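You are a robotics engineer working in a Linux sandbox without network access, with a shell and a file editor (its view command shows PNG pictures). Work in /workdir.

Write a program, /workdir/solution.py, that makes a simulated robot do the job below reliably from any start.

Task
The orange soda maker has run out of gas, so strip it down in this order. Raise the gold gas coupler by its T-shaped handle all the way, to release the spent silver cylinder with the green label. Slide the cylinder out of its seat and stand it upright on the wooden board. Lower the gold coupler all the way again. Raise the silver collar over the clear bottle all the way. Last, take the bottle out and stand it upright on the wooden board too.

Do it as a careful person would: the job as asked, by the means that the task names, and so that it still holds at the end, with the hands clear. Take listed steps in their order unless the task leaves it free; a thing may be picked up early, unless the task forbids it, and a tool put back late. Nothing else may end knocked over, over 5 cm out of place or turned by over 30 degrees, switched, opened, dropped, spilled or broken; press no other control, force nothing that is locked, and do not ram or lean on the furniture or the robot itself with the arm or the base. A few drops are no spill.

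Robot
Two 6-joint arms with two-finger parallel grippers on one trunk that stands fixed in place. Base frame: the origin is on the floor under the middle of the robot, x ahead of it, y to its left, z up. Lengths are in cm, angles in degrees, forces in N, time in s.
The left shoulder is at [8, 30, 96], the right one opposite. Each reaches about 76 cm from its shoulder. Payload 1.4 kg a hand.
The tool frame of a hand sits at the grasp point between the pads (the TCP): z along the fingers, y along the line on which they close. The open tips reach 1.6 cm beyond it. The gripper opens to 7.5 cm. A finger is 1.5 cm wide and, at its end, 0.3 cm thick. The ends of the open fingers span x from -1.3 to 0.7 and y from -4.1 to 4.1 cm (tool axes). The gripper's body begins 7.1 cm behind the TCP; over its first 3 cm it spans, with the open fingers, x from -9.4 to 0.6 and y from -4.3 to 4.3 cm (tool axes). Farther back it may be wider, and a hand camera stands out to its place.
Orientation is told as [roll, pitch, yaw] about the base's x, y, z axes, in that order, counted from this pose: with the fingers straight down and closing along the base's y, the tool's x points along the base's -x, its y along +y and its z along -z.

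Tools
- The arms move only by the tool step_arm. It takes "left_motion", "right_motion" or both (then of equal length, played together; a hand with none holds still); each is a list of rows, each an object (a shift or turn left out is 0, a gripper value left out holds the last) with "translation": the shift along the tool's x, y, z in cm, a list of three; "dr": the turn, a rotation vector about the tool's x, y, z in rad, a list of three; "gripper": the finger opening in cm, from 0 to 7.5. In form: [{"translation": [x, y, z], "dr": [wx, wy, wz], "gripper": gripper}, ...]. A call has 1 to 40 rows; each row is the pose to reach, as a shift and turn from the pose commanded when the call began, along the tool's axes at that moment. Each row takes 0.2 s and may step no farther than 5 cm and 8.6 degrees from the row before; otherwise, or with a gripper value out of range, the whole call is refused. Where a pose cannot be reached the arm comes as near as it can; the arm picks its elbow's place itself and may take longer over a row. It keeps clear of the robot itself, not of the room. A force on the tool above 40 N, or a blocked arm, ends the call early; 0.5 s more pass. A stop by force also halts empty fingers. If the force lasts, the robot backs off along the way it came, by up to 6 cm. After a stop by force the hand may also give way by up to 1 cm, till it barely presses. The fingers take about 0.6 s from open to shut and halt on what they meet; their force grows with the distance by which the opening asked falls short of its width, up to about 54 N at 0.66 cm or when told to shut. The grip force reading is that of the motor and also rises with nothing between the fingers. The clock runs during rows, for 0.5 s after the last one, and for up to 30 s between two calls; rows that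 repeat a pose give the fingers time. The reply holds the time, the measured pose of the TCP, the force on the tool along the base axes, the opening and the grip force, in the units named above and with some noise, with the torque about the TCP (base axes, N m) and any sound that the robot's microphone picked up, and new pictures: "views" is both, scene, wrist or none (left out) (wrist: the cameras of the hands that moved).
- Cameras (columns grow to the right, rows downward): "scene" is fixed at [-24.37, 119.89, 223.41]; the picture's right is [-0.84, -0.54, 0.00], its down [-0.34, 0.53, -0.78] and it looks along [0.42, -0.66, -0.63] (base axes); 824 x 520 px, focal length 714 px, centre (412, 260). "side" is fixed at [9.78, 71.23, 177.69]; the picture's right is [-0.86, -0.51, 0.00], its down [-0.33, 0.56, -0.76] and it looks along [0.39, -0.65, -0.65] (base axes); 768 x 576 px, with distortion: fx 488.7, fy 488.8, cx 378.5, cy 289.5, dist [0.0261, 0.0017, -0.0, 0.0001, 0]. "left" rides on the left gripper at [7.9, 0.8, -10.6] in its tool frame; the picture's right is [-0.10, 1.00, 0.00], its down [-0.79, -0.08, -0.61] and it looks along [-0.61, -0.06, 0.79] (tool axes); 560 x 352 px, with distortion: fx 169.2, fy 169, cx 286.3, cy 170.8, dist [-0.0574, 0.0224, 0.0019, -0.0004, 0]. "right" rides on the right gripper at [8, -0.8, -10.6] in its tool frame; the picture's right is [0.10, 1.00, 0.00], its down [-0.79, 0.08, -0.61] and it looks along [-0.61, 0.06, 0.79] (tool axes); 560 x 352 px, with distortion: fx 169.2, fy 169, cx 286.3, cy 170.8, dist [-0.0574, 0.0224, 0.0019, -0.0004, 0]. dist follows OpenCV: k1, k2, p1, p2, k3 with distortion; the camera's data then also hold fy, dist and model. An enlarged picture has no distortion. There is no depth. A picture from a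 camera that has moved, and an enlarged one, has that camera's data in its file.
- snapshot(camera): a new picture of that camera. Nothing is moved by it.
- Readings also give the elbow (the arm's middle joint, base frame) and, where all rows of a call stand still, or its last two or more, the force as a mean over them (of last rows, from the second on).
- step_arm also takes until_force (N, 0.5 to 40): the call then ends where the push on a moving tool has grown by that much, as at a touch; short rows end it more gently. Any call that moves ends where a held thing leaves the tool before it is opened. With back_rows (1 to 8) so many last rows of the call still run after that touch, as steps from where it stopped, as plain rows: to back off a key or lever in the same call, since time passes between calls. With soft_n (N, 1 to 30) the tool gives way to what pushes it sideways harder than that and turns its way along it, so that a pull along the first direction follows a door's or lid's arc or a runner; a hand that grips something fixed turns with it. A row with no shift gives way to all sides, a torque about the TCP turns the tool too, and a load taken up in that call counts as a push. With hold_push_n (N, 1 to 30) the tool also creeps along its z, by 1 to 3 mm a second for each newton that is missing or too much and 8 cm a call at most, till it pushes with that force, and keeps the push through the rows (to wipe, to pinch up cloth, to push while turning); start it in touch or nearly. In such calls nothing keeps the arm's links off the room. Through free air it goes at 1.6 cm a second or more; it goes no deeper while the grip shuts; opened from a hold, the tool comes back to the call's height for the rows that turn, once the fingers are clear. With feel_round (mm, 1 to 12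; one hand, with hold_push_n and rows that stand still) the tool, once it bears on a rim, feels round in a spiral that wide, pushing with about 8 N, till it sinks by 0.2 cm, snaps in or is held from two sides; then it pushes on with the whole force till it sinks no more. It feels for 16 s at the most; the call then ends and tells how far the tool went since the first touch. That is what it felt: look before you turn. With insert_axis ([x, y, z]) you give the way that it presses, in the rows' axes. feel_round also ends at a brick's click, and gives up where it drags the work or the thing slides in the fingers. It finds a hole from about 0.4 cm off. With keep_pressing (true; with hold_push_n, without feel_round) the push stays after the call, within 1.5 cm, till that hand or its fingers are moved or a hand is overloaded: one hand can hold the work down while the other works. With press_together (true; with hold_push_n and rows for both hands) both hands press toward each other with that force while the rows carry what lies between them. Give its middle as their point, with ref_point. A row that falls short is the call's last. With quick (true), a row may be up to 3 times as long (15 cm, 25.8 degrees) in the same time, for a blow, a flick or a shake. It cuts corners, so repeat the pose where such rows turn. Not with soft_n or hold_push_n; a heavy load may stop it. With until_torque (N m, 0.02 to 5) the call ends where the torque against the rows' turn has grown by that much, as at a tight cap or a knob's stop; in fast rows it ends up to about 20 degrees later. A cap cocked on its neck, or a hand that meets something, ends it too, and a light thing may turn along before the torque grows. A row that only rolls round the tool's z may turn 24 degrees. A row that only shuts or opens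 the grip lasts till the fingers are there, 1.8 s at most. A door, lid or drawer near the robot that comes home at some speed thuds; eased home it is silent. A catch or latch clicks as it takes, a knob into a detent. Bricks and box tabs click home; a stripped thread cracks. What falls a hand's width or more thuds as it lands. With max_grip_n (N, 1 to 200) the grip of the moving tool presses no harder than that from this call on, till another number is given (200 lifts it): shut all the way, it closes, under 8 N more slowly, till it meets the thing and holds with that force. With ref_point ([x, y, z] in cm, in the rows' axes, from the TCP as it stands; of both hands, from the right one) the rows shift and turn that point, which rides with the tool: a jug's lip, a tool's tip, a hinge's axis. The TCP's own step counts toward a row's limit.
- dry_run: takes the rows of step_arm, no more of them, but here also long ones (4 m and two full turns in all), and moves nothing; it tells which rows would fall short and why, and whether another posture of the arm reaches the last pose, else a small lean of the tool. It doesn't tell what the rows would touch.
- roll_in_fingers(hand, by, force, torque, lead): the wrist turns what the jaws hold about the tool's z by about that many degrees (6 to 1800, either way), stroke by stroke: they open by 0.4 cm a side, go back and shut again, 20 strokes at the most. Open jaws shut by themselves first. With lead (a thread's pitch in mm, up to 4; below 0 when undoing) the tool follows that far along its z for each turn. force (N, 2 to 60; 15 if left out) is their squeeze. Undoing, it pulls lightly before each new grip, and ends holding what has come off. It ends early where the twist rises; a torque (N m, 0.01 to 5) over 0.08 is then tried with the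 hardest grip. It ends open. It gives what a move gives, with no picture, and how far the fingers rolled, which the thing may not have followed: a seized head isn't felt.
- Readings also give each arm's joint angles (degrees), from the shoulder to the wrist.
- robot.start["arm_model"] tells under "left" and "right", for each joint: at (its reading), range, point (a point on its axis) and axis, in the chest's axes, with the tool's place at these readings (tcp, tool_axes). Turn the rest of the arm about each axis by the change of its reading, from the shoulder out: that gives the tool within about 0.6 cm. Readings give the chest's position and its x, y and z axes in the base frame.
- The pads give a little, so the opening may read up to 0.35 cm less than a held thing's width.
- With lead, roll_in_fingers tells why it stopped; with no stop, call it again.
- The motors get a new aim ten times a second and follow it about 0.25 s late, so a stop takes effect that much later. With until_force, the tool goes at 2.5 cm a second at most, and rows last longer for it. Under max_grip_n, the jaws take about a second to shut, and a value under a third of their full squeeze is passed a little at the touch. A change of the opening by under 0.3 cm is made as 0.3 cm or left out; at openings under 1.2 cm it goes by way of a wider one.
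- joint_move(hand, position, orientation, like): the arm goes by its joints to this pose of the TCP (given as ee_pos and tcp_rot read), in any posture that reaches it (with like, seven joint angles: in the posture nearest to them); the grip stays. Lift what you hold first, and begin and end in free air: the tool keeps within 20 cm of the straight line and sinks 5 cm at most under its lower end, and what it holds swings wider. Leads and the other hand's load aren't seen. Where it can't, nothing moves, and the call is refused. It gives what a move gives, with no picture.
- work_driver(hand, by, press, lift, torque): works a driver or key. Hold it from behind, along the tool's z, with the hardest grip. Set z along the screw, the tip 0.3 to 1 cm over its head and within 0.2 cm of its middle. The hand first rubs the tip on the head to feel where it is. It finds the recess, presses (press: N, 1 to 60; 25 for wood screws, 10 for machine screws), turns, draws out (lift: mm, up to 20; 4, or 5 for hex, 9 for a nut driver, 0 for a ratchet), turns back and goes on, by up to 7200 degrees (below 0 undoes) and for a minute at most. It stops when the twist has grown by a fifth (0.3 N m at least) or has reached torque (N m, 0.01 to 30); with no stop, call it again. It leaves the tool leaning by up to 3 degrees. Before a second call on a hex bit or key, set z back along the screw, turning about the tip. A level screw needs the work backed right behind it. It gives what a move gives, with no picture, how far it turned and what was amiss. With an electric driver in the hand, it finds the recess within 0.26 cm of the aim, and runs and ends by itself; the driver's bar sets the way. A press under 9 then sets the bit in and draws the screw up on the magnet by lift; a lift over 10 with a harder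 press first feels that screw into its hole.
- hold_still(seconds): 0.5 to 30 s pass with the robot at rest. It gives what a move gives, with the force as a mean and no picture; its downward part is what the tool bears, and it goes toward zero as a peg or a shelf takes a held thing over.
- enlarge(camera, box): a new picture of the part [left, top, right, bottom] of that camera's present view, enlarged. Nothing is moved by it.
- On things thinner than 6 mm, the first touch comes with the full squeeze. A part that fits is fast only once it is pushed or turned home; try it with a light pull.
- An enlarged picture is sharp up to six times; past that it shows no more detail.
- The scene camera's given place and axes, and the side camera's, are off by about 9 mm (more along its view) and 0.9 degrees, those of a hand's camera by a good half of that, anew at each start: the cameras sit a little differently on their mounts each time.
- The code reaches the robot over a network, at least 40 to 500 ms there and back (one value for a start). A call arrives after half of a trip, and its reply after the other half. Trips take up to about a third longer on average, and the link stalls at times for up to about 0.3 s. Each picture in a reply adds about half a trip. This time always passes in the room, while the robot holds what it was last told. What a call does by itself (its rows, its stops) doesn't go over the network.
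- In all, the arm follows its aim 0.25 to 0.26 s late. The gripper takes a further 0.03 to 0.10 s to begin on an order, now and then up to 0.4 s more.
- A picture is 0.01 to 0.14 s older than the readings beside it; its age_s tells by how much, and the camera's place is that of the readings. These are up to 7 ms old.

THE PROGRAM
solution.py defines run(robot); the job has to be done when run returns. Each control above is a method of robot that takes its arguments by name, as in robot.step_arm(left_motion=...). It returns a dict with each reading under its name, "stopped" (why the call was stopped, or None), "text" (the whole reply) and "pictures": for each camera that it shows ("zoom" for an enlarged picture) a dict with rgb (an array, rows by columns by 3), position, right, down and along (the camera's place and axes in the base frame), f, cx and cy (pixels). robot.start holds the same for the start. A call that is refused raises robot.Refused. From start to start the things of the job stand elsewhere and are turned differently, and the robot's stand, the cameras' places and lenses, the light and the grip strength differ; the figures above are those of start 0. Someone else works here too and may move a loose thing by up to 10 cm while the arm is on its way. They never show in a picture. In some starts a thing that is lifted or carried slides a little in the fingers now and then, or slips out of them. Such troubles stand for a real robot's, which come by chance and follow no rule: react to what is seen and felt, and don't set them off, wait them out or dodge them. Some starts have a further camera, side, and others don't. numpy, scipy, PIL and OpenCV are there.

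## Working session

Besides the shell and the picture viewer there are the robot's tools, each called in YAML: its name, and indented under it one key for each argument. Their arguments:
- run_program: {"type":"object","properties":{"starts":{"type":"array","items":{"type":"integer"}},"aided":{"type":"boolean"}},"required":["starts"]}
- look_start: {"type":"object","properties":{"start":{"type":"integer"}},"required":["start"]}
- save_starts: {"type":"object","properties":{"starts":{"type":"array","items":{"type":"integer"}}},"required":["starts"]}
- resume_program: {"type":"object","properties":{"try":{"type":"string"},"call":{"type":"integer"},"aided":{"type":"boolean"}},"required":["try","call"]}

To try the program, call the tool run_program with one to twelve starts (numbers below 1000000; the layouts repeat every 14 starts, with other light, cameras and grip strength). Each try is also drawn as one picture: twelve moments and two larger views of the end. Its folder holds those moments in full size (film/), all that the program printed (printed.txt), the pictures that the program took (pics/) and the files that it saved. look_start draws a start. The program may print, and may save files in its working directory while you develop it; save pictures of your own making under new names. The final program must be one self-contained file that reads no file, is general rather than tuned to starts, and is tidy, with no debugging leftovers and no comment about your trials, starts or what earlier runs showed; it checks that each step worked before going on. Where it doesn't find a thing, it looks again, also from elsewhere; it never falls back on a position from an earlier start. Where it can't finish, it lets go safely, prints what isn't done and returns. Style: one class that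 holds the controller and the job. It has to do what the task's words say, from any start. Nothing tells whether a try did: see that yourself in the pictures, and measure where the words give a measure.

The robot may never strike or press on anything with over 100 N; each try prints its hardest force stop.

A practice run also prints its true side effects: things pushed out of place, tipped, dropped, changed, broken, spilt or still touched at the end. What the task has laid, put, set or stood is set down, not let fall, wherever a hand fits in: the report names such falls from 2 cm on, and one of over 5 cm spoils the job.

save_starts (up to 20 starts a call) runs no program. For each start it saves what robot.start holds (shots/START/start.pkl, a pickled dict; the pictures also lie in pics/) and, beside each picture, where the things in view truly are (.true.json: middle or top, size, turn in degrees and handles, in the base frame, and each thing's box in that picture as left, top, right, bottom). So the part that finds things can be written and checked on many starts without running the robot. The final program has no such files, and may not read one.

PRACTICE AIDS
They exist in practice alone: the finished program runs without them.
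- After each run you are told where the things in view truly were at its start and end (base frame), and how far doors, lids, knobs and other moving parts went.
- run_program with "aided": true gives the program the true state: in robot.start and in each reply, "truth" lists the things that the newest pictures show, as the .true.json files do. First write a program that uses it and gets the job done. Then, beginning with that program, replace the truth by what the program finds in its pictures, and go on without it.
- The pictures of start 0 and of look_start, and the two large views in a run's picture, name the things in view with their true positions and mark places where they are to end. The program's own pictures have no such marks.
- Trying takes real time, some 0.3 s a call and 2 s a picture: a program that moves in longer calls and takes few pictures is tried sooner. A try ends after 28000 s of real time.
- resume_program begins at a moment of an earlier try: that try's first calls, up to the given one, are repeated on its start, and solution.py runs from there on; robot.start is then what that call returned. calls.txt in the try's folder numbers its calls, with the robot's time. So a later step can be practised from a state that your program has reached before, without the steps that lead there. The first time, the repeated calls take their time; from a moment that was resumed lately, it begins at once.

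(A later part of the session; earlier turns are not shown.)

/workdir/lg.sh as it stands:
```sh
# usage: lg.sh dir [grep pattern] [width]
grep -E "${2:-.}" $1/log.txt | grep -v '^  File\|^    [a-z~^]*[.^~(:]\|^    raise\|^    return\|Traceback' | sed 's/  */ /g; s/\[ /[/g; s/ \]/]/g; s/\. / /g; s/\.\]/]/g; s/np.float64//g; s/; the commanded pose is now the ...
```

View /workdir/runs/025_start3/film.png

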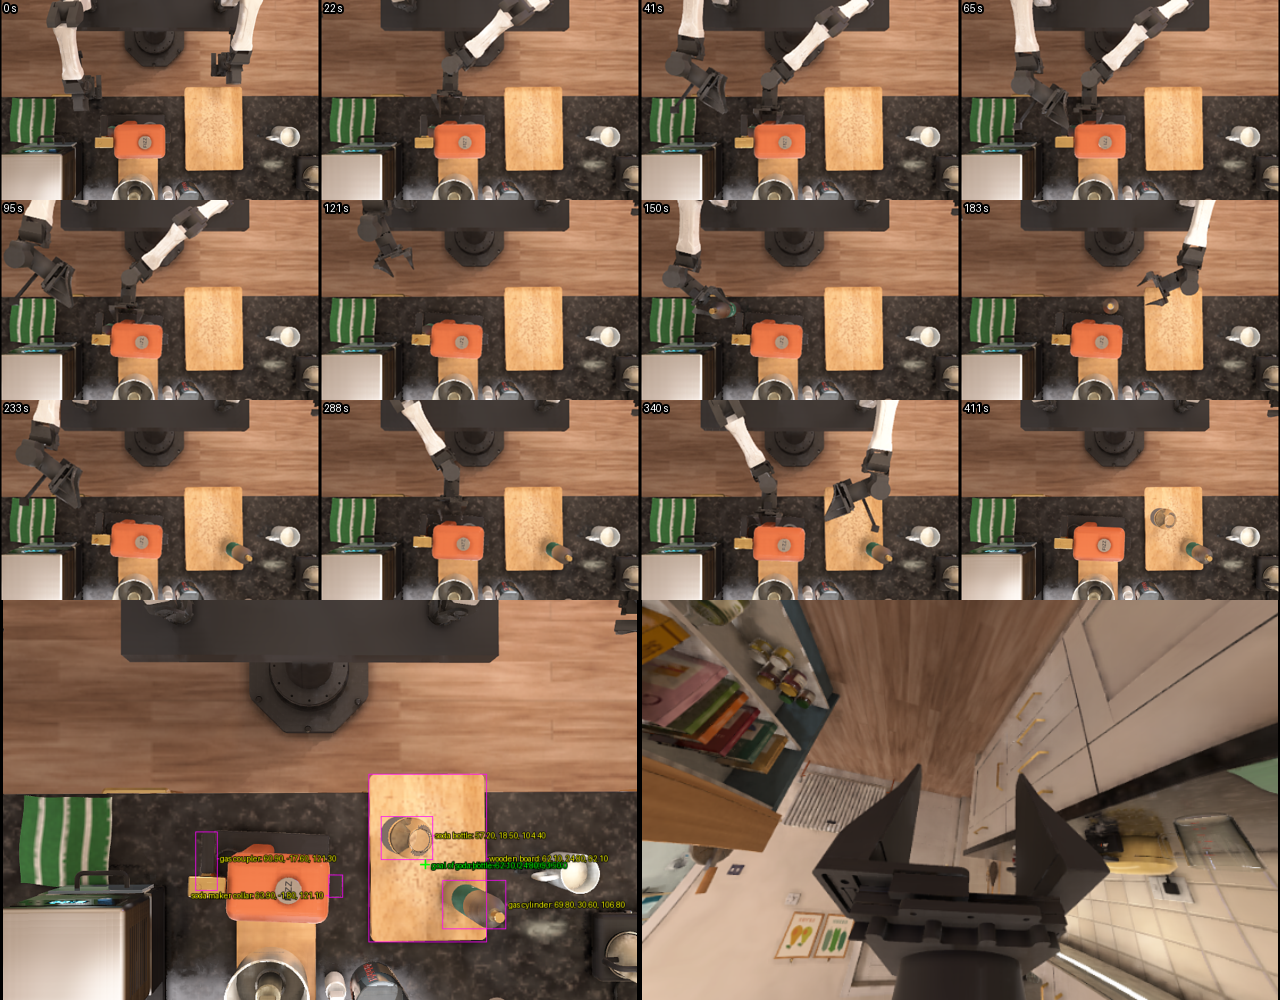

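run_program:
  starts: [10,11,12,13,8,7]
  aided: true

```text
start 10: the program ran to its end; ended at 401 s after 232 calls; force stops 1, the hardest at 40 N; side effects: none; picture: runs/026_start10/film.png
truly, at the start (base frame, cm): gas coupler middle [65.7, -12.5, 121.3], slid to -0.0 (shut 0.0, open 5.2); gas cylinder middle [68.0, -12.5, 106.2], turned 180.0 degrees; wooden board middle [64.1, 28.2, 92.1], turned -88.0 degrees; soda maker collar middle [68.0, 3.4, 116.6], slid to 4.5 (shut 0.0, open 4.5); soda bottle middle [68.0, 2.2, 103.8], turned 180.0 degrees; dish cloth middle [63.2, -48.2, 91.1], its own corners [[53.8, -38.4, 91.1], [53.3, -57.1, 91.1], [72.1, -57.7, 91.1], [72.6, -39.1, 91.1]], 100% lying open; cutlery drawer middle [75.7, 28.0, 77.1], slid to 0.0 (shut 0.0, open 41.0); candle drawer middle [75.4, -37.0, 76.9], slid to 0.0 (shut 0.0, open 41.0); ice drawer middle [78.0, -38.0, 95.5], slid to 0.0 (shut 0.0, open 14.0); ice button middle [72.5, -32.0, 113.0], slid to -0.0 (shut 0.0, open 0.2); milk jug middle [70.3, 57.1, 96.0], turned -80.0 degrees; soda maker middle [68.0, -4.0, 109.5], turned 180.0 degrees
truly, at the end (base frame, cm): gas coupler middle [66.2, -12.3, 121.3], slid to -0.0 (shut 0.0, open 5.2); gas cylinder middle [69.3, 34.6, 106.8], turned -156.0 degrees; wooden board middle [64.1, 28.2, 92.1], turned -88.0 degrees; soda maker collar middle [68.1, 3.7, 121.1], slid to 0.01 (shut 0.0, open 4.5); soda bottle middle [60.1, 21.0, 104.4], turned -177.0 degrees
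truly, parts that move: gas coupler slides from 0 (shut) to 52 (open) mm: -0 at the start, -0 to 52 on the way, -0 at the end; soda maker collar slides from 0 (shut) to 45 (open) mm: 45 at the start, -0 to 45 on the way, 0.1 at the end; cutlery drawer slides from 0 (shut) to 410 (open) mm: 0 at the start, 0 to 0 on the way, 0 at the end; candle drawer slides from 0 (shut) to 410 (open) mm: 0 at the start, 0 to 0 on the way, 0 at the end; ice drawer slides from 0 (shut) to 140 (open) mm: 0 at the start, 0 to 0 on the way, 0 at the end; ice button slides from 0 (shut) to 2 (open) mm: -0 at the start, -0 to -0 on the way, -0 at the end; fizz button slides from 0 (shut) to 2 (open) mm: -0 at the start, -0 to -0 on the way, -0 at the end; froth button slides from 0 (shut) to 2 (open) mm: -0 at the start, -0 to -0 on the way, -0 at the end
The soda maker is stripped down.

start 11: the program ran to its end; ended at 461 s after 270 calls; force stops 0; side effects: none; picture: runs/026_start11/film.png
truly, at the start (base frame, cm): gas coupler middle [60.7, -12.5, 121.3], slid to -0.0 (shut 0.0, open 5.2); gas cylinder middle [63.0, -12.5, 106.2], turned 180.0 degrees; wooden board middle [64.9, 28.8, 92.1], turned 94.0 degrees; soda maker collar middle [63.0, 3.4, 116.6], slid to 4.5 (shut 0.0, open 4.5); soda bottle middle [63.0, 2.2, 103.8], turned 180.0 degrees; dish cloth middle [58.2, -48.2, 91.1], its own corners [[48.8, -38.4, 91.1], [48.3, -57.1, 91.1], [67.1, -57.7, 91.1], [67.6, -39.1, 91.1]], 100% lying open; cutlery drawer middle [70.7, 28.0, 77.1], slid to 0.0 (shut 0.0, open 41.0); candle drawer middle [70.4, -37.0, 76.9], slid to 0.0 (shut 0.0, open 41.0); ice drawer middle [73.0, -38.0, 95.5], slid to 0.0 (shut 0.0, open 14.0); ice button middle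 [67.5, -32.0, 113.0], slid to -0.0 (shut 0.0, open 0.2); milk jug middle [65.3, 57.1, 96.0], turned -80.0 degrees; soda maker middle [63.0, -4.0, 109.5], turned 180.0 degrees; wrapping drawer middle [70.7, 28.0, 61.2], slid to 0.0 (shut 0.0, open 41.0); ice maker middle [84.0, -38.0, 104.5], turned -90.0 degrees
truly, at the end (base frame, cm): gas coupler middle [61.5, -12.5, 121.3], slid to -0.0 (shut 0.0, open 5.2); gas cylinder middle [66.2, 34.6, 106.8], turned -156.0 degrees; wooden board middle [64.9, 29.0, 92.1], turned 93.0 degrees; soda maker collar middle [63.7, 3.5, 120.5], slid to 0.67 (shut 0.0, open 4.5); soda bottle middle [60.2, 20.5, 104.4], turned -169.0 degrees
truly, parts that move: gas coupler slides from 0 (shut) to 52 (open) mm: -0 at the start, -0 to 52 on the way, -0 at the end; soda maker collar slides from 0 (shut) to 45 (open) mm: 45 at the start, 0 to 45 on the way, 6.7 at the end; cutlery drawer slides from 0 (shut) to 410 (open) mm: 0 at the start, 0 to 0 on the way, 0 at the end; candle drawer slides from 0 (shut) to 410 (open) mm: 0 at the start, 0 to 0 on the way, 0 at the end; ice drawer slides from 0 (shut) to 140 (open) mm: 0 at the start, 0 to 0 on the way, 0 at the end; ice button slides from 0 (shut) to 2 (open) mm: -0 at the start, -0 to -0 on the way, -0 at the end; wrapping drawer slides from 0 (shut) to 410 (open) mm: 0 at the start, 0 to 0 on the way, 0 at the end; fizz button slides from 0 (shut) to 2 (open) mm: -0 at the start, -0 to -0 on the way, -0 at the end
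Setback: something holds the right hand back
Setback: something holds the right hand back
The soda maker is stripped down.

start 12: the program ran to its end; ended at 504 s after 259 calls; force stops 1, the hardest at 40 N; side effects: none; picture: runs/026_start12/film.png
truly, at the start (base frame, cm): gas coupler middle [60.7, -17.5, 121.3], slid to -0.0 (shut 0.0, open 5.2); gas cylinder middle [63.0, -17.5, 106.2], turned 180.0 degrees; wooden board middle [61.4, 26.2, 92.1], turned 90.0 degrees; soda maker collar middle [63.0, -1.6, 116.6], slid to 4.5 (shut 0.0, open 4.5); soda bottle middle [63.0, -2.8, 103.8], turned 180.0 degrees; dish cloth middle [58.2, -53.2, 91.1], its own corners [[48.8, -43.4, 91.1], [48.3, -62.1, 91.1], [67.1, -62.7, 91.1], [67.6, -44.1, 91.1]], 100% lying open; cutlery drawer middle [70.7, 23.0, 77.1], slid to 0.0 (shut 0.0, open 41.0); candle drawer middle [70.4, -42.0, 76.9], slid to 0.0 (shut 0.0, open 41.0); milk jug middle [65.3, 52.1, 96.0], turned -80.0 degrees; ice drawer middle [73.0, -43.0, 95.5], slid to 0.0 (shut 0.0, open 14.0); ice button middle [67.5, -37.0, 113.0], slid to -0.0 (shut 0.0, open 0.2); soda maker middle [63.0, -9.0, 109.5], turned 180.0 degrees; wrapping drawer middle [70.7, 23.0, 61.2], slid to 0.0 (shut 0.0, open 41.0)
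truly, at the end (base frame, cm): gas coupler middle [60.4, -16.3, 121.3], slid to -0.0 (shut 0.0, open 5.2); gas cylinder middle [65.9, 30.1, 106.8], turned -145.0 degrees; wooden board middle [61.4, 26.2, 92.1], turned 89.0 degrees; soda maker collar middle [63.0, -0.4, 121.1], slid to 0.01 (shut 0.0, open 4.5); soda bottle middle [58.9, 15.7, 104.4], turned 168.0 degrees
truly, parts that move: gas coupler slides from 0 (shut) to 52 (open) mm: -0 at the start, -0 to 52 on the way, -0 at the end; soda maker collar slides from 0 (shut) to 45 (open) mm: 45 at the start, -0 to 45 on the way, 0.1 at the end; cutlery drawer slides from 0 (shut) to 410 (open) mm: 0 at the start, 0 to 0 on the way, 0 at the end; candle drawer slides from 0 (shut) to 410 (open) mm: 0 at the start, 0 to 0 on the way, 0 at the end; ice drawer slides from 0 (shut) to 140 (open) mm: 0 at the start, 0 to 0 on the way, 0 at the end; ice button slides from 0 (shut) to 2 (open) mm: -0 at the start, -0 to -0 on the way, -0 at the end; wrapping drawer slides from 0 (shut) to 410 (open) mm: 0 at the start, 0 to 0 on the way, 0 at the end; fizz button slides from 0 (shut) to 2 (open) mm: -0 at the start, -0 to -0 on the way, -0 at the end
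Setback: stopped in row 11 (left hand): the held thing left the tool; the commanded pose is now the measured one
The soda maker is stripped down.

start 13: the program ran to its end; ended at 403 s after 239 calls; force stops 0; side effects: none; picture: runs/026_start13/film.png
truly, at the start (base frame, cm): gas coupler middle [60.7, -17.5, 121.3], slid to -0.0 (shut 0.0, open 5.2); gas cylinder middle [63.0, -17.5, 106.2], turned 180.0 degrees; wooden board middle [65.1, 24.5, 92.1], turned 99.0 degrees; soda maker collar middle [63.0, -1.6, 116.6], slid to 4.5 (shut 0.0, open 4.5); soda bottle middle [63.0, -2.8, 103.8], turned 180.0 degrees; dish cloth middle [58.2, -53.2, 91.1], its own corners [[48.8, -43.4, 91.1], [48.3, -62.1, 91.1], [67.1, -62.7, 91.1], [67.6, -44.1, 91.1]], 100% lying open; cutlery drawer middle [70.7, 23.0, 77.1], slid to 0.0 (shut 0.0, open 41.0); candle drawer middle [70.4, -42.0, 76.9], slid to 0.0 (shut 0.0, open 41.0); milk jug middle [65.3, 52.1, 96.0], turned -80.0 degrees; ice drawer middle [73.0, -43.0, 95.5], slid to 0.0 (shut 0.0, open 14.0); ice button middle [67.5, -37.0, 113.0], slid to -0.0 (shut 0.0, open 0.2); soda maker middle [63.0, -9.0, 109.5], turned 180.0 degrees; wrapping drawer middle [70.7, 23.0, 61.2], slid to 0.0 (shut 0.0, open 41.0)
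truly, at the end (base frame, cm): gas coupler middle [60.5, -16.5, 121.3], slid to -0.0 (shut 0.0, open 5.2); gas cylinder middle [69.5, 30.3, 106.8], turned -156.0 degrees; wooden board middle [65.1, 24.5, 92.1], turned 99.0 degrees; soda maker collar middle [62.1, -0.5, 121.1], slid to 0.0 (shut 0.0, open 4.5); soda bottle middle [61.3, 18.0, 104.4], turned 180.0 degrees
truly, parts that move: gas coupler slides from 0 (shut) to 52 (open) mm: -0 at the start, -0 to 52 on the way, -0 at the end; soda maker collar slides from 0 (shut) to 45 (open) mm: 45 at the start, -0 to 45 on the way, 0 at the end; cutlery drawer slides from 0 (shut) to 410 (open) mm: 0 at the start, 0 to 0 on the way, 0 at the end; candle drawer slides from 0 (shut) to 410 (open) mm: 0 at the start, 0 to 0 on the way, 0 at the end; ice drawer slides from 0 (shut) to 140 (open) mm: 0 at the start, 0 to 0 on the way, 0 at the end; ice button slides from 0 (shut) to 2 (open) mm: -0 at the start, -0 to -0 on the way, -0 at the end; wrapping drawer slides from 0 (shut) to 410 (open) mm: 0 at the start, 0 to 0 on the way, 0 at the end; fizz button slides from 0 (shut) to 2 (open) mm: -0 at the start, -0 to -0 on the way, -0 at the end
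The soda maker is stripped down.

start 8: the program ran to its end; ended at 491 s after 249 calls; force stops 2, the hardest at 40 N; side effects: none; picture: runs/026_start8/film.png
truly, at the start (base frame, cm): gas coupler middle [60.7, -22.5, 121.3], slid to -0.0 (shut 0.0, open 5.2); gas cylinder middle [63.0, -22.5, 106.2], turned 180.0 degrees; wooden board middle [60.6, 20.7, 92.1], turned -90.0 degrees; soda maker collar middle [63.0, -6.6, 116.6], slid to 4.5 (shut 0.0, open 4.5); soda bottle middle [63.0, -7.8, 103.8], turned 180.0 degrees; milk jug middle [65.3, 47.1, 96.0], turned -80.0 degrees; dish cloth middle [58.2, -58.2, 91.1], its own corners [[48.8, -48.4, 91.1], [48.3, -67.1, 91.1], [67.1, -67.7, 91.1], [67.6, -49.1, 91.1]], 100% lying open; cutlery drawer middle [70.7, 18.0, 77.1], slid to 0.0 (shut 0.0, open 41.0); soda maker middle [63.0, -14.0, 109.5], turned 180.0 degrees; candle drawer middle [70.4, -47.0, 76.9], slid to 0.0 (shut 0.0, open 41.0); ice drawer middle [73.0, -48.0, 95.5], slid to 0.0 (shut 0.0, open 14.0); ice button middle [67.5, -42.0, 113.0], slid to -0.0 (shut 0.0, open 0.2); wrapping drawer middle [70.7, 18.0, 61.2], slid to 0.0 (shut 0.0, open 41.0)
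truly, at the end (base frame, cm): gas coupler middle [60.7, -23.2, 121.3], slid to -0.0 (shut 0.0, open 5.2); gas cylinder middle [66.2, 24.3, 106.8], turned -146.0 degrees; wooden board middle [60.6, 20.7, 92.1], turned -90.0 degrees; soda maker collar middle [63.5, -7.4, 121.1], slid to 0.05 (shut 0.0, open 4.5); soda bottle middle [57.2, 10.3, 104.4], turned 168.0 degrees
truly, parts that move: gas coupler slides from 0 (shut) to 52 (open) mm: -0 at the start, -0 to 52 on the way, -0 at the end; soda maker collar slides from 0 (shut) to 45 (open) mm: 45 at the start, 0 to 45 on the way, 0.5 at the end; cutlery drawer slides from 0 (shut) to 410 (open) mm: 0 at the start, 0 to 0 on the way, 0 at the end; candle drawer slides from 0 (shut) to 410 (open) mm: 0 at the start, 0 to 0 on the way, 0 at the end; ice drawer slides from 0 (shut) to 140 (open) mm: 0 at the start, 0 to 0 on the way, 0 at the end; ice button slides from 0 (shut) to 2 (open) mm: -0 at the start, -0 to -0 on the way, -0 at the end; wrapping drawer slides from 0 (shut) to 410 (open) mm: 0 at the start, 0 to 0 on the way, 0 at the end; fizz button slides from 0 (shut) to 2 (open) mm: -0 at the start, -0 to -0 on the way, -0 at the end
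Setback: a pose was out of reach
Setback: something holds the left hand back
The soda maker is stripped down.

start 7: the program ran to its end; ended at 458 s after 236 calls; force stops 0; side effects: none; picture: runs/026_start7/film.png
truly, at the start (base frame, cm): gas coupler middle [60.7, -17.5, 121.3], slid to -0.0 (shut 0.0, open 5.2); gas cylinder middle [63.0, -17.5, 106.2], turned 180.0 degrees; wooden board middle [62.2, 28.1, 92.1], turned 179.0 degrees; soda maker collar middle [63.0, -1.6, 116.6], slid to 4.5 (shut 0.0, open 4.5); soda bottle middle [63.0, -2.8, 103.8], turned 180.0 degrees; dish cloth middle [58.2, -53.2, 91.1], its own corners [[48.8, -43.4, 91.1], [48.3, -62.1, 91.1], [67.1, -62.7, 91.1], [67.6, -44.1, 91.1]], 100% lying open; candle drawer middle [70.4, -42.0, 76.9], slid to 0.0 (shut 0.0, open 41.0); ice drawer middle [73.0, -43.0, 95.5], slid to 0.0 (shut 0.0, open 14.0); ice button middle [67.5, -37.0, 113.0], slid to -0.0 (shut 0.0, open 0.2); soda maker middle [63.0, -9.0, 109.5], turned 180.0 degrees; milk jug middle [65.3, 52.1, 96.0], turned -80.0 degrees; cutlery drawer middle [70.7, 23.0, 77.1], slid to 0.0 (shut 0.0, open 41.0)
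truly, at the end (base frame, cm): gas coupler middle [61.1, -16.5, 121.3], slid to -0.0 (shut 0.0, open 5.2); gas cylinder middle [65.2, 29.6, 106.8], turned -153.0 degrees; wooden board middle [62.2, 28.1, 92.1], turned 179.0 degrees; soda maker collar middle [62.8, -0.5, 121.1], slid to 0.01 (shut 0.0, open 4.5); soda bottle middle [54.4, 21.8, 104.4], turned -179.0 degrees
truly, parts that move: gas coupler slides from 0 (shut) to 52 (open) mm: -0 at the start, -0 to 52 on the way, -0 at the end; soda maker collar slides from 0 (shut) to 45 (open) mm: 45 at the start, -0 to 45 on the way, 0.1 at the end; candle drawer slides from 0 (shut) to 410 (open) mm: 0 at the start, 0 to 0 on the way, 0 at the end; ice drawer slides from 0 (shut) to 140 (open) mm: 0 at the start, 0 to 0 on the way, 0 at the end; ice button slides from 0 (shut) to 2 (open) mm: -0 at the start, -0 to -0 on the way, -0 at the end; cutlery drawer slides from 0 (shut) to 410 (open) mm: 0 at the start, 0 to 0 on the way, 0 at the end; fizz button slides from 0 (shut) to 2 (open) mm: -0 at the start, -0 to -0 on the way, -0 at the end; froth button slides from 0 (shut) to 2 (open) mm: -0 at the start, -0 to -0 on the way, -0 at the end
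The soda maker is stripped down.
```

```bash
cd /workdir && sh lg.sh runs/026_start11 '^>>|!!|done|target|seen' 170 | cut -c1-170 | grep -v 'survey\|>> release\|>> carry'
```

```text
>> find_machine @1
>> move_slider coupler 5.2 @5
>> grasp left column @8
>> grasp right coupler @27
 target [0 0 0] err [0.3 0.1 0 -0.4 -2.4 0 4.8 1 2.2 -2.1]
 target [0 0 0] err [0.4 0.2 0 -0.3 -2.1 -0.8 3.6 1.1 1.7 -1.8]
>> drive right coupler 5.2 left @40
 done drive True {'coupler': (5.31), 'collar': 0.0} {'coupler': 18.0, 'collar': 6.0} | m[62.9 -4.8]t0 y-1 cp 5.2 col 4.5 cyl[0 -8.5 1.6]t0 bot[-0 6.2 1.7]t0
>> find_slider coupler @57
 seen 5.19 | m[62.9 -4.8]t0 y-1 cp 5.2 col 4.5 cyl[0 -8.5 1.6]t0 bot[-0 6.2 1.5]t0
>> stand_cylinder @60
>> pick right cylinder 62.2 @63
>> grasp right cylinder @63
 target [0 -8.5 1.6] err [0.5 0.4 0 0.1 -1.6 -0.8 2.8 1 1.9 -1.8]
 target [0 -8.5 1.6] err [1 0.9 0 -0.3 -1.4 -3.5 3 2.4 0.8 -1.5]
!! setback in grasp something holds the right hand back
!! setback in pick something holds the right hand back
!! setback in stand_cylinder something holds the right hand back
>> stand_cylinder @78
>> pick right cylinder 62.2 @81
>> grasp right cylinder @81
 target [0 -8.5 1.6] err [0.7 -0.1 0 0.4 -1.6 -0.6 3.2 1.1 1.7 -2]
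 target [0 -8.5 1.6] err [1.2 0.6 0 0.6 0.1 -3 0.9 2.5 0.8 -0.8]
!! setback in grasp something holds the right hand back
!! setback in pick something holds the right hand back
!! setback in stand_cylinder something holds the right hand back
>> stand_cylinder @98
>> pick right cylinder 62.2 @101
>> grasp right cylinder @101
 target [0 -8.5 1.6] err [0.5 0.3 0 0.2 -1.4 -0.7 2.7 1.1 1.9 -1.7]
 target [0 -8.5 1.6] err [0.9 1 0 0.8 0.7 -2.8 -0.3 2.1 0.9 -0.3]
 done pick [0 -9.1 1.1] | m[62.9 -4.8]t0 y-1 cp 5.2 col 4.5 cyl[-0.1 -8.5 1.6]t0 bot[-0 6.2 1.5]t0
 done hop [-8.9 -17.5 3.9] | m[62.8 -4.8]t0 y-1 cp 5.2 col 4.5 cyl[-8.4 -16.8 4]t3 bot[-0 6.2 1.5]t0
 done hop [-9.4 -17.4 3.6] | m[62.8 -4.8]t0 y-1 cp 5.2 col 4.5 cyl[-8.6 -16.9 3.6]t4 bot[-0 6.2 1.5]t0
 done hop [-8.9 -17.5 3.2] | m[62.8 -4.8]t0 y-1 cp 5.2 col 4.5 cyl[-8.5 -16.9 3.4]t2 bot[-0 6.2 1.5]t0
 done weigh {'cylinder': 12.9, 'bottle': 2.1} [-8.9 -17.5 3.2] | m[62.8 -4.8]t0 y-1 cp 5.2 col 4.5 cyl[-8.5 -16.9 3.4]t2 bot[-0 6.2 1.5]t0
 done hop [-11.8 6.5 -0.2] | m[62.8 -4.8]t0 y-1 cp 5.2 col 4.5 cyl[-11.3 7.7 0.1]t2 bot[-0 6.2 1.5]t0
 done hop [-11.7 6.7 -0.2] | m[62.8 -4.8]t0 y-1 cp 5.2 col 4.5 cyl[-11.6 7.6 -0]t1 bot[-0 6.2 1.5]t0
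 done release | m[62.8 -4.8]t0 y-1 cp 5.2 col 4.5 cyl[-11.7 7.8 -0]t0 bot[-0 6.2 1.5]t0
>> stand_cylinder @135
>> pick left cylinder -56.3 @135
>> grasp left cylinder @135
 target [-12 7.8 0] err [-0.7 -1.6 0 -0.3 -3.8 -0 3.4 -0.3 2.9 -3.7]
 target [-12.1 8.1 0] err [-0.7 -1.5 0 -0.2 -3.4 -0 3.2 -0.3 2.9 -3.3]
 done pick [-12.1 8.2 0.1] | m[62.8 -4.8]t0 y-1 cp 5.2 col 4.5 cyl[-11.7 7.8 -0]t0 bot[-0 6.2 1.5]t0
 done hop [2.2 39.8 2.6] | m[62.8 -4.8]t0 y-1 cp 5.2 col 4.5 cyl[3.3 39.6 2.3]t3 bot[-0 6.2 1.5]t0
 done hop [2.1 39.8 2.5] | m[62.8 -4.8]t0 y-1 cp 5.2 col 4.5 cyl[2.9 39.5 2.2]t1 bot[-0 6.2 1.5]t0
 done release | m[62.8 -4.8]t0 y-1 cp 5.2 col 4.5 cyl[2.7 39.3 2.2]t0 bot[-0 6.2 1.5]t0
>> move_slider coupler 0.0 @161
>> grasp right coupler @164
 target [0 0 5.2] err [0.2 0.5 0 -0.1 -1 0.8 2.7 0.7 2.8 -1]
 target [0 0 5.2] err [0.2 0.2 0 -0.5 -2.5 -0.2 4.1 0.7 1.5 -2.1]
>> drive right coupler 0.0 @174
 done drive True {'coupler': (-0.11), 'collar': 0.0} {'coupler': 18.0, 'collar': 6.0} | m[63.2 -4.6]t0 y-1 cp -0.0 col 4.5 cyl[2.3 39 2.2]t0 bot[-0.1 6.2 1.5]t0
>> find_slider coupler @185
 seen 0.67 | m[63.2 -4.6]t0 y-1 cp -0.0 col 4.5 cyl[2.3 39 2.2]t0 bot[-0.1 6.2 1.5]t0
>> move_slider collar 4.5 @188
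>> grasp right column @191
>> grasp left collar @208
 target [0 0 0] err [-0.6 -1 0 -0.7 -2.7 0.4 3 0.1 2.8 -2.4]
 target [0 0 0] err [-0.6 -0.9 0 -0.8 -3.2 0.9 3.9 0 2.4 -2.8]
>> drive left collar 4.5 right @223
 done drive True {'coupler': 0.0, 'collar': (4.62)} {'coupler': 18.0, 'collar': 15.0} | m[63.4 -4.2]t0 y0 cp -0.0 col -0.0 cyl[2.8 38.6 2.2]t0 bot[0.6 6.3 1.7]t0
>> find_slider collar @238
 seen 4.31 | m[63.4 -4.2]t0 y0 cp -0.0 col 0.0 cyl[2.8 38.6 2.2]t0 bot[0.6 6.3 1.5]t0
>> stand_bottle @241
>> pick left bottle -10 @244
>> grasp left bottle @244
 target [0.1 6.6 1.6] err [-0.6 -0.9 0 -0.2 -1.5 1.4 1.8 -0.8 2.1 -1.8]
 target [0.1 6.5 1.6] err [-0.5 -0.8 0 -0.2 -1.4 1.2 1.8 -0.7 2.1 -1.8]
 done pick [0.1 6.3 1.3] | m[63.4 -4.2]t0 y0 cp -0.0 col 0.01 cyl[2.8 38.6 2.2]t0 bot[0.6 6.2 1.7]t1
 done hop [-4 24.5 1.7] | m[63.8 -4]t0 y0 cp -0.0 col 0.67 cyl[2.4 38.6 2.2]t0 bot[-3.5 24.3 2.2]t1
 done hop [-3.7 24.5 1.8] | m[63.8 -4]t0 y0 cp -0.0 col 0.67 cyl[2.4 38.6 2.2]t0 bot[-3.6 24.3 2.2]t1
 done release | m[63.8 -4]t0 y0 cp -0.0 col 0.67 cyl[2.4 38.6 2.2]t0 bot[-3.6 24.5 2.2]t0
```

```bash
cd /workdir && sh lg.sh runs/026_start11 '^(6[3-9]|7[0-5]) |fit0(6|7)|^(25[0-9]|26[0-2]) |fit2(5|4)' 230; ls runs/026_start11/*.jpg | head -30 | xargs -n1 basename | tr '\n' ' '
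```

```text
 fit060_13 share 0.76 moved [-0.1 -0.8 0] [0 0 -0.9] 0.3s
63 112s r n1 [-21.1 -19 20.3] [29 24 0] lag [0.1 0.1 -0.2] F[0 -1 1] w7.48 | m[62.9 -4.8]t0 y-1 cp 5.2 col 4.5 cyl[0 -8.5 1.6]t0 bot[-0 6.2 1.5]t0
 fit063_16 share 0.59 moved [0.4 0.6 -0.2] [0.3 -0.2 1] 0.3s
64 115s r n6 [-6.5 -20.9 17.5] [62 20 0] lag [0.1 0.1 0] F[-10 4 -6] w7.48 | m[62.9 -4.8]t0 y-1 cp 5.2 col 4.5 cyl[0 -8.5 1.6]t0 bot[-0 6.2 1.5]t0
65 116s r n1 [-6.4 -20.9 17.6] [62 20 0] lag [-0 0.1 -0.1] F[-5 2 -2] w7.48 | m[62.9 -4.8]t0 y-1 cp 5.2 col 4.5 cyl[0 -8.5 1.6]t0 bot[-0 6.2 1.5]t0
 fit065_17 share 0.72 moved [-0.2 -0.5 0.1] [-0.4 -0.9 0.5] 0.2s
66 117s r n3 [-3.3 -15 17.5] [62 0 -1] lag [-0 0.4 -0.7] F[1 0 2] w7.48 | m[62.9 -4.8]t0 y-1 cp 5.2 col 4.5 cyl[0 -8.5 1.6]t0 bot[-0 6.2 1.5]t0
67 118s r n1 [-3.4 -14.7 16.7] [62 0 0] lag [0.1 0.4 -0.6] F[0 -1 1] w7.48 | m[62.9 -4.8]t0 y-1 cp 5.2 col 4.5 cyl[0 -8.5 1.6]t0 bot[-0 6.2 1.5]t0
68 119s r n1 [-3.4 -14.7 16.7] [62 0 0] lag [0.1 0.4 -0.6] F[0 -1 2] w7.48 | m[62.9 -4.8]t0 y-1 cp 5.2 col 4.5 cyl[0 -8.5 1.6]t0 bot[-0 6.2 1.5]t0
 fit068_18 share 0.64 moved [-0.8 0.3 -0.1] [-0.1 -0.4 -3.2] 0.2s
69 120s r n2 [-2.1 -12.1 16.1] [63 0 1] lag [0.2 0.3 -0.2] F[2 0 0] w7.48 | m[62.9 -4.8]t0 y-1 cp 5.2 col 4.5 cyl[0 -8.5 1.6]t0 bot[-0 6.2 1.5]t0
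70 121s r n1 [-1.8 -12.1 16.1] [62 0 0] lag [-0 0.2 0.2] F[2 0 1] w7.48 | m[62.9 -4.8]t0 y-1 cp 5.2 col 4.5 cyl[0 -8.5 1.6]t0 bot[-0 6.2 1.5]t0
71 122s r n1 [-1.8 -12.1 16.1] [62 0 0] lag [-0.1 0.1 0.6] F[4 0 0] w7.48 | m[62.9 -4.8]t0 y-1 cp 5.2 col 4.5 cyl[0 -8.5 1.6]t0 bot[-0 6.2 1.5]t0
72 123s r n1 [-1.9 -12.1 16.2] [62 0 0] lag [-0.2 0 0.9] F[3 0 -2] w7.48 | m[62.9 -4.8]t0 y-1 cp 5.2 col 4.5 cyl[0 -8.5 1.6]t0 bot[-0 6.2 1.5]t0
73 124s r n5 [-0.4 -8.6 17.1] [62 -1 -1] lag [0.2 0.1 -0.2] F[-10 -1 -1] w7.48 | m[62.9 -4.8]t0 y-1 cp 5.2 col 4.5 cyl[0 -8.5 1.6]t0 bot[-0 6.2 1.5]t0
74 125s r n1 [-0.4 -8.7 17.2] [62 -1 -1] lag [0 0.1 -0.1] F[4 0 0] w7.48 | m[62.9 -4.8]t0 y-1 cp 5.2 col 4.5 cyl[0 -8.5 1.6]t0 bot[-0 6.2 1.5]t0
75 127s r n8 [-5.1 -18.3 17.7] [62 0 -1] lag [-0.5 -0.1 0.6] F[8 1 2] w7.48 | m[62.9 -4.8]t0 y-1 cp 5.2 col 4.5 cyl[0 -8.5 1.6]t0 bot[-0 6.2 1.5]t0
 fit077_19 share 0.80 moved [-0 0 0] [0 0 -0] 0.3s
 fit078_20 share 0.75 moved [0 -0 0] [0 0 0] 0.3s
 fit240_75 share 0.80 moved [0.2 0.5 0] [0 0 0.7] 0.3s
 fit241_76 share 0.74 moved [0.2 0.4 0] [0 0 0.7] 0.3s
 fit244_81 share 0.64 moved [0.2 -1.3 -1.4] [-1.6 -2.4 0.8] 0.2s
 fit248_82 share 0.65 moved [-0.3 0.4 0.3] [-0 -0.2 0.6] 0.2s
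250 430s l n1 [-6.3 7.7 23.5] [-10 -12 0] lag [0.4 -0.1 -0.2] F[-4 2 -1] w6.01 | m[63.4 -4.2]t0 y0 cp -0.0 col 0.0 cyl[2.8 38.6 2.2]t0 bot[0.6 6.3 1.5]t0
251 431s l n1 [-6.3 7.7 23.5] [-10 -12 0] lag [0.3 -0.1 -0.2] F[-4 1 0] w6.01 | m[63.4 -4.2]t0 y0 cp -0.0 col 0.0 cyl[2.8 38.6 2.2]t0 bot[0.6 6.3 1.5]t0
 fit251_83 share 0.82 moved [-0 0.1 0.1] [-0.1 -0.2 0.3] 0.2s
252 433s l n2 [-4.1 7.3 23.5] [-10 -12 0] lag [0.3 -0.1 -0.3] F[-8 4 -1] w6.01 | m[63.4 -4.2]t0 y0 cp -0.0 col 0.0 cyl[2.8 38.6 2.2]t0 bot[0.6 6.3 1.5]t0
253 434s l n5 [0 6.3 22.8] [-10 -12 0] lag [0.4 0.1 -0.3] F[-6 3 0] w6.01 | m[63.4 -4.2]t0 y0 cp -0.0 col 0.0 cyl[2.8 38.6 2.2]t0 bot[0.6 6.3 1.5]t0
254 436s l n1 [0.1 6.4 22.8] [-10 -12 0] lag [0.3 0.1 -0.4] F[-5 3 -1] w4.19 | m[63.4 -4.2]t0 y0 cp -0.0 col 0.01 cyl[2.8 38.6 2.2]t0 bot[0.6 6.2 1.7]t1
255 437s l n1 [0.1 6.4 22.8] [-10 -12 0] lag [0.3 0.1 -0.4] F[-5 2 0] w4.19 | m[63.4 -4.2]t0 y0 cp -0.0 col 0.01 cyl[2.8 38.6 2.2]t0 bot[0.6 6.2 1.7]t1
 fit255_84 share 0.68 moved [0 -0 -0.3] [1 -0.8 0.2] 0.0s
256 438s l n2 [0.2 6.3 23] [-10 -10 0] lag [0.2 0.1 1.1] F[-7 4 -4] w4.19 | m[63.4 -4.2]t0 y0 cp -0.0 col 0.01 cyl[2.8 38.6 2.2]t0 bot[0.5 6.2 1.8]t2
257 439s l n2 [0.3 6.3 23.5] [-10 -10 0] lag [0 0.2 2.2] F[-6 2 -5] w4.19 | m[63.4 -4.2]t0 y0 cp -0.0 col 0.01 cyl[2.8 38.6 2.2]t0 bot[0.6 6.2 2.2]t2
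258 440s l n2 [0.3 6.3 23.9] [-10 -11 0] lag [-0.2 0.2 2.9] F[-4 2 -4] w4.19 | m[63.4 -4.2]t0 y0 cp -0.0 col 0.01 cyl[2.8 38.6 2.2]t0 bot[0.8 6.2 2.5]t2
259 441s l n1 [0.3 6.3 24.2] [-10 -12 0] lag [-0.4 0.2 3.2] F[3 -2 -4] w4.19 | m[63.4 -4.2]t0 y0 cp -0.0 col 0.01 cyl[2.8 38.6 2.2]t0 bot[0.8 6.2 2.8]t1
260 448s l n29 [-3.7 24.5 23.2] [-8 -11 0] lag [0.2 0.1 -0.3] F[-3 0 1] w4.19 | m[63.8 -4]t0 y0 cp -0.0 col 0.67 cyl[2.4 38.6 2.2]t0 bot[-3.5 24.3 2.2]t1
fit004_01.jpg fit005_02.jpg fit008_05.jpg fit014_06.jpg fit017_07.jpg fit027_08.jpg fit032_09.jpg fit035_10.jpg fit057_11.jpg fit059_12.jpg fit060_13.jpg fit063_16.jpg fit065_17.jpg fit068_18.jpg fit077_19.jpg fit078_20.jpg fit081_25.jpg fit084_26.jpg fit089_27.jpg fit097_28.jpg fit098_29.jpg fit101_34.jpg fit106_35.jpg fit111_36.jpg fit119_37.jpg fit126_38.jpg fit128_39.jpg fit134_40.jpg fit135_41.jpg fit140_46.jpg 
```

```bash
cd /workdir && ls runs/026_start11/*.jpg | tail -12 | xargs -n1 basename | tr '\n' ' '; ls runs/026_start11/pics | tail -12 | tr '\n' ' '; cat mont.py | head -20; for s in 10 12 13 8 7; do echo == $s; awk '/>> stand_bottle/{f=1} f' runs/026_start$s/log.txt | grep -E '^[0-9]+ ' | tail -16 | head -9 | sed 's/  */ /g; s/\[ /[/g; s/cyl\[[^]]*\]t[0-9]//' | cut -c1-170 | tail -6; done
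```

```text
fit213_72.jpg fit217_73.jpg fit238_74.jpg fit240_75.jpg fit241_76.jpg fit244_81.jpg fit248_82.jpg fit251_83.jpg fit255_84.jpg fit263_87.jpg fit269_88.jpg fit270_89.jpg 297_left.json 297_left.png 303_zoom.json 303_zoom.png 304_zoom.json 304_zoom.png 305_left.json 305_left.png 312_zoom.json 312_zoom.png 313_zoom.json 313_zoom.png import sys
from PIL import Image
def mont(files,out,cols=2,scale=1.0):
    ims=[Image.open(f).convert('RGB') for f in files]
    if scale!=1: ims=[i.resize((int(i.width*scale),int(i.height*scale)),Image.LANCZOS) for i in ims]
    w=max(i.width for i in ims);h=max(i.height for i in ims)
    W=Image.new('RGB',(w*cols,h*((len(ims)+cols-1)//cols)))
    for k,i in enumerate(ims): W.paste(i,((k%cols)*w,(k//cols)*h))
    W.save(out)
if __name__=='__main__':
    mont(sys.argv[4:],sys.argv[1],int(sys.argv[2]),float(sys.argv[3]))
== 10
216 376s l n1 [0. 6.3 23. ] [-10 -12 0] lag [0.3 -0.2 -1.7] F[-7 4 -1] w6.01 | m[68.3 -3.8]t0 y1 cp -0.0 col 0.01  bot[0. 6.2 1.5]t0
217 378s l n1 [0.1 6.3 23. ] [-10 -12 0] lag [0.3 -0.2 -1.8] F[-7 3 0] w4.11 | m[68.3 -3.8]t0 y1 cp -0.0 col 0.01  bot[0. 6.2 1.7]t0
218 379s l n1 [0.1 6.3 23.1] [-10 -12 0] lag [0.3 -0.2 -1.8] F[-6 4 1] w4.11 | m[68.3 -3.8]t0 y1 cp -0.0 col 0.01  bot[0. 6.2 1.7]t0
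219 380s l n2 [0.1 6.2 23.2] [-10 -10 1] lag [0.3 -0.1 -0.3] F[-7 4 -2] w4.11 | m[68.3 -3.8]t0 y1 cp -0.0 col 0.01  bot[-0.2 6.3 1.8]t2
220 381s l n2 [0.2 6.2 24.2] [-10 -11 0] lag [0.2 -0. 0.3] F[-6 2 -1] w4.11 | m[68.3 -3.8]t0 y1 cp -0.0 col 0.01  bot[0. 6.2 2.7]t1
221 382s l n1 [0.2 6.3 24.6] [-10 -12 0] lag [0.2 -0. 0.5] F[4 -2 0] w4.11 | m[68.3 -3.8]t0 y1 cp -0.0 col 0.01  bot[0.1 6.1 3. ]t0
== 12
243 476s l n1 [0.1 6.2 22.7] [-10 -12 0] lag [-1.3 0. -1.7] F[0 0 2] w4.08 | m[62.7 -8. ]t0 y0 cp -0.0 col 0.0  bot[0. 6.1 1.7]t0
244 477s l n1 [0.1 6.2 22.7] [-10 -12 0] lag [-1.3 0. -1.7] F[0 0 1] w4.08 | m[62.7 -8. ]t0 y0 cp -0.0 col 0.01  bot[0. 6.1 1.7]t0
245 478s l n2 [0.2 6.1 22.8] [-10 -10 1] lag [-1.4 0.1 -0.1] F[-7 4 -4] w4.08 | m[62.7 -8. ]t0 y0 cp -0.0 col 0.01  bot[-0.1 6.2 1.7]t1
246 480s l n2 [0.2 6.1 23. ] [-10 -10 1] lag [-1.5 0.2 1.3] F[-2 1 -5] w4.08 | m[62.7 -8. ]t0 y0 cp -0.0 col 0.01  bot[-0.1 6.2 1.8]t2
247 481s l n2 [0.2 6.2 23.6] [-10 -10 0] lag [-1.6 0.2 2. ] F[4 -2 -2] w4.08 | m[62.7 -8. ]t0 y0 cp -0.0 col 0.01  bot[0. 6.2 2.3]t1
248 482s l n1 [0.1 6.1 24.4] [-10 -12 0] lag [-1.6 0.3 2. ] F[7 -5 -1] w4.08 | m[62.7 -8. ]t0 y0 cp -0.0 col 0.01  bot[0.1 6.1 3.2]t0
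== 13
223 379s l n1 [0.1 6.2 22.8] [-10 -12 0] lag [-0.5 -0.3 -1.2] F[-3 3 0] w4.10 | m[62.5 -8. ]t0 y3 cp -0.0 col 0.01  bot[-0.1 6. 1.7]t0
224 380s l n1 [0.1 6.2 22.8] [-10 -12 0] lag [-0.5 -0.3 -1.2] F[-4 3 0] w4.10 | m[62.5 -8. ]t0 y3 cp -0.0 col 0.01  bot[-0.1 6. 1.7]t0
225 381s l n2 [0.3 6.1 23. ] [-10 -10 1] lag [-0.6 -0.3 0.3] F[-10 8 -4] w4.10 | m[62.5 -8. ]t0 y3 cp -0.0 col 0.01  bot[-0.2 6.1 1.7]t2
226 382s l n2 [0.2 6. 23.3] [-10 -10 1] lag [-0.7 -0.1 1.4] F[-2 2 -3] w4.10 | m[62.5 -8. ]t0 y3 cp -0.0 col 0.01  bot[-0.1 6.1 2. ]t2
227 383s l n2 [0.2 6.1 23.9] [-10 -11 0] lag [-0.8 -0.1 2. ] F[0 0 -4] w4.10 | m[62.5 -8. ]t0 y3 cp -0.0 col 0.01  bot[0. 6. 2.5]t1
228 384s l n1 [0.3 6.1 24.3] [-10 -12 0] lag [-0.9 -0. 2.2] F[-2 0 -4] w4.10 | m[62.5 -8. ]t0 y3 cp -0.0 col 0.01  bot[0.1 5.9 3. ]t0
== 8
233 460s l n5 [0. 6.2 22.7] [-10 -12 0] lag [0.1 -0.1 0.1] F[-10 7 -2] w6.00 | m[63.3 -14.8]t0 y-2 cp -0.0 col 0.04  bot[-0.1 6.2 1.5]t0
234 463s l n1 [0.1 6.2 22.7] [-10 -12 0] lag [-0. -0.1 0.1] F[-5 4 0] w4.09 | m[63.3 -14.8]t0 y-2 cp -0.0 col 0.04  bot[-0.1 6.1 1.7]t0
235 464s l n1 [0.1 6.2 22.8] [-10 -12 0] lag [-0. -0.1 0.1] F[-5 4 -1] w4.09 | m[63.3 -14.8]t0 y-2 cp -0.0 col 0.04  bot[-0.1 6.1 1.7]t0
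236 465s l n2 [0.3 6.1 22.9] [-10 -10 1] lag [-0.1 0. 1.6] F[-7 5 -3] w4.09 | m[63.3 -14.8]t0 y-2 cp -0.0 col 0.05  bot[-0.2 6.2 1.8]t2
237 466s l n2 [0.3 6.1 24.2] [-10 -11 0] lag [-0.2 0.2 1.8] F[-7 5 -3] w4.09 | m[63.3 -14.8]t0 y-2 cp -0.0 col 0.05  bot[-0. 5.9 3. ]t1
238 467s l n1 [0.3 6.2 24.4] [-10 -12 0] lag [-0.4 0.2 1.8] F[1 -2 1] w4.09 | m[63.3 -14.8]t0 y-2 cp -0.0 col 0.05  bot[0.1 6. 3.2]t1
== 7
220 430s l n1 [0.2 6.2 22.9] [-10 -12 0] lag [-1. 0.2 -1.9] F[-4 1 -1] w4.07 | m[63. -8.]t0 y2 cp -0.0 col 0.0  bot[-0.1 6.2 1.7]t0
221 431s l n1 [0.2 6.2 22.8] [-10 -12 0] lag [-1. 0.2 -1.9] F[-3 3 0] w4.07 | m[63. -8.]t0 y2 cp -0.0 col 0.01  bot[-0.1 6.2 1.7]t0
222 433s l n2 [0.3 6.2 23. ] [-10 -10 1] lag [-1.1 0.2 -0.4] F[0 0 -1] w4.07 | m[63. -8.]t0 y2 cp -0.0 col 0.01  bot[-0.3 6.3 1.8]t2
223 434s l n2 [0.3 6.1 23.7] [-10 -11 0] lag [-1.1 0.2 0.5] F[-4 4 -2] w4.07 | m[63. -8.]t0 y2 cp -0.0 col 0.01  bot[-0.1 6.2 2.5]t2
224 435s l n1 [0.3 6.1 24.3] [-10 -12 0] lag [-1.2 0.3 0.7] F[-5 3 -4] w4.07 | m[63. -8.]t0 y2 cp -0.0 col 0.01  bot[0. 6.1 3. ]t1
225 436s l n1 [0.3 6.2 24.4] [-10 -12 0] lag [-1.3 0.4 0.8] F[4 -4 -2] w4.07 | m[63. -8.]t0 y2 cp -0.0 col 0.01  bot[0.1 6.1 3. ]t0
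```

```bash
cd /workdir && P=runs/026_start11/pics; ls $P | tail -24 | tr '\n' ' '; python3 mont.py a.png 2 1.0 $P/297_left.png $P/305_left.png $P/312_zoom.png $P/313_zoom.png; python3 -c "
from PIL import Image; print(Image.open('a.png').size)"
```

```text
278_left.json 278_left.png 281_zoom.json 281_zoom.png 282_zoom.json 282_zoom.png 285_left.json 285_left.png 289_left.json 289_left.png 292_left.json 292_left.png 297_left.json 297_left.png 303_zoom.json 303_zoom.png 304_zoom.json 304_zoom.png 305_left.json 305_left.png 312_zoom.json 312_zoom.png 313_zoom.json 313_zoom.png (1648, 1152)
```

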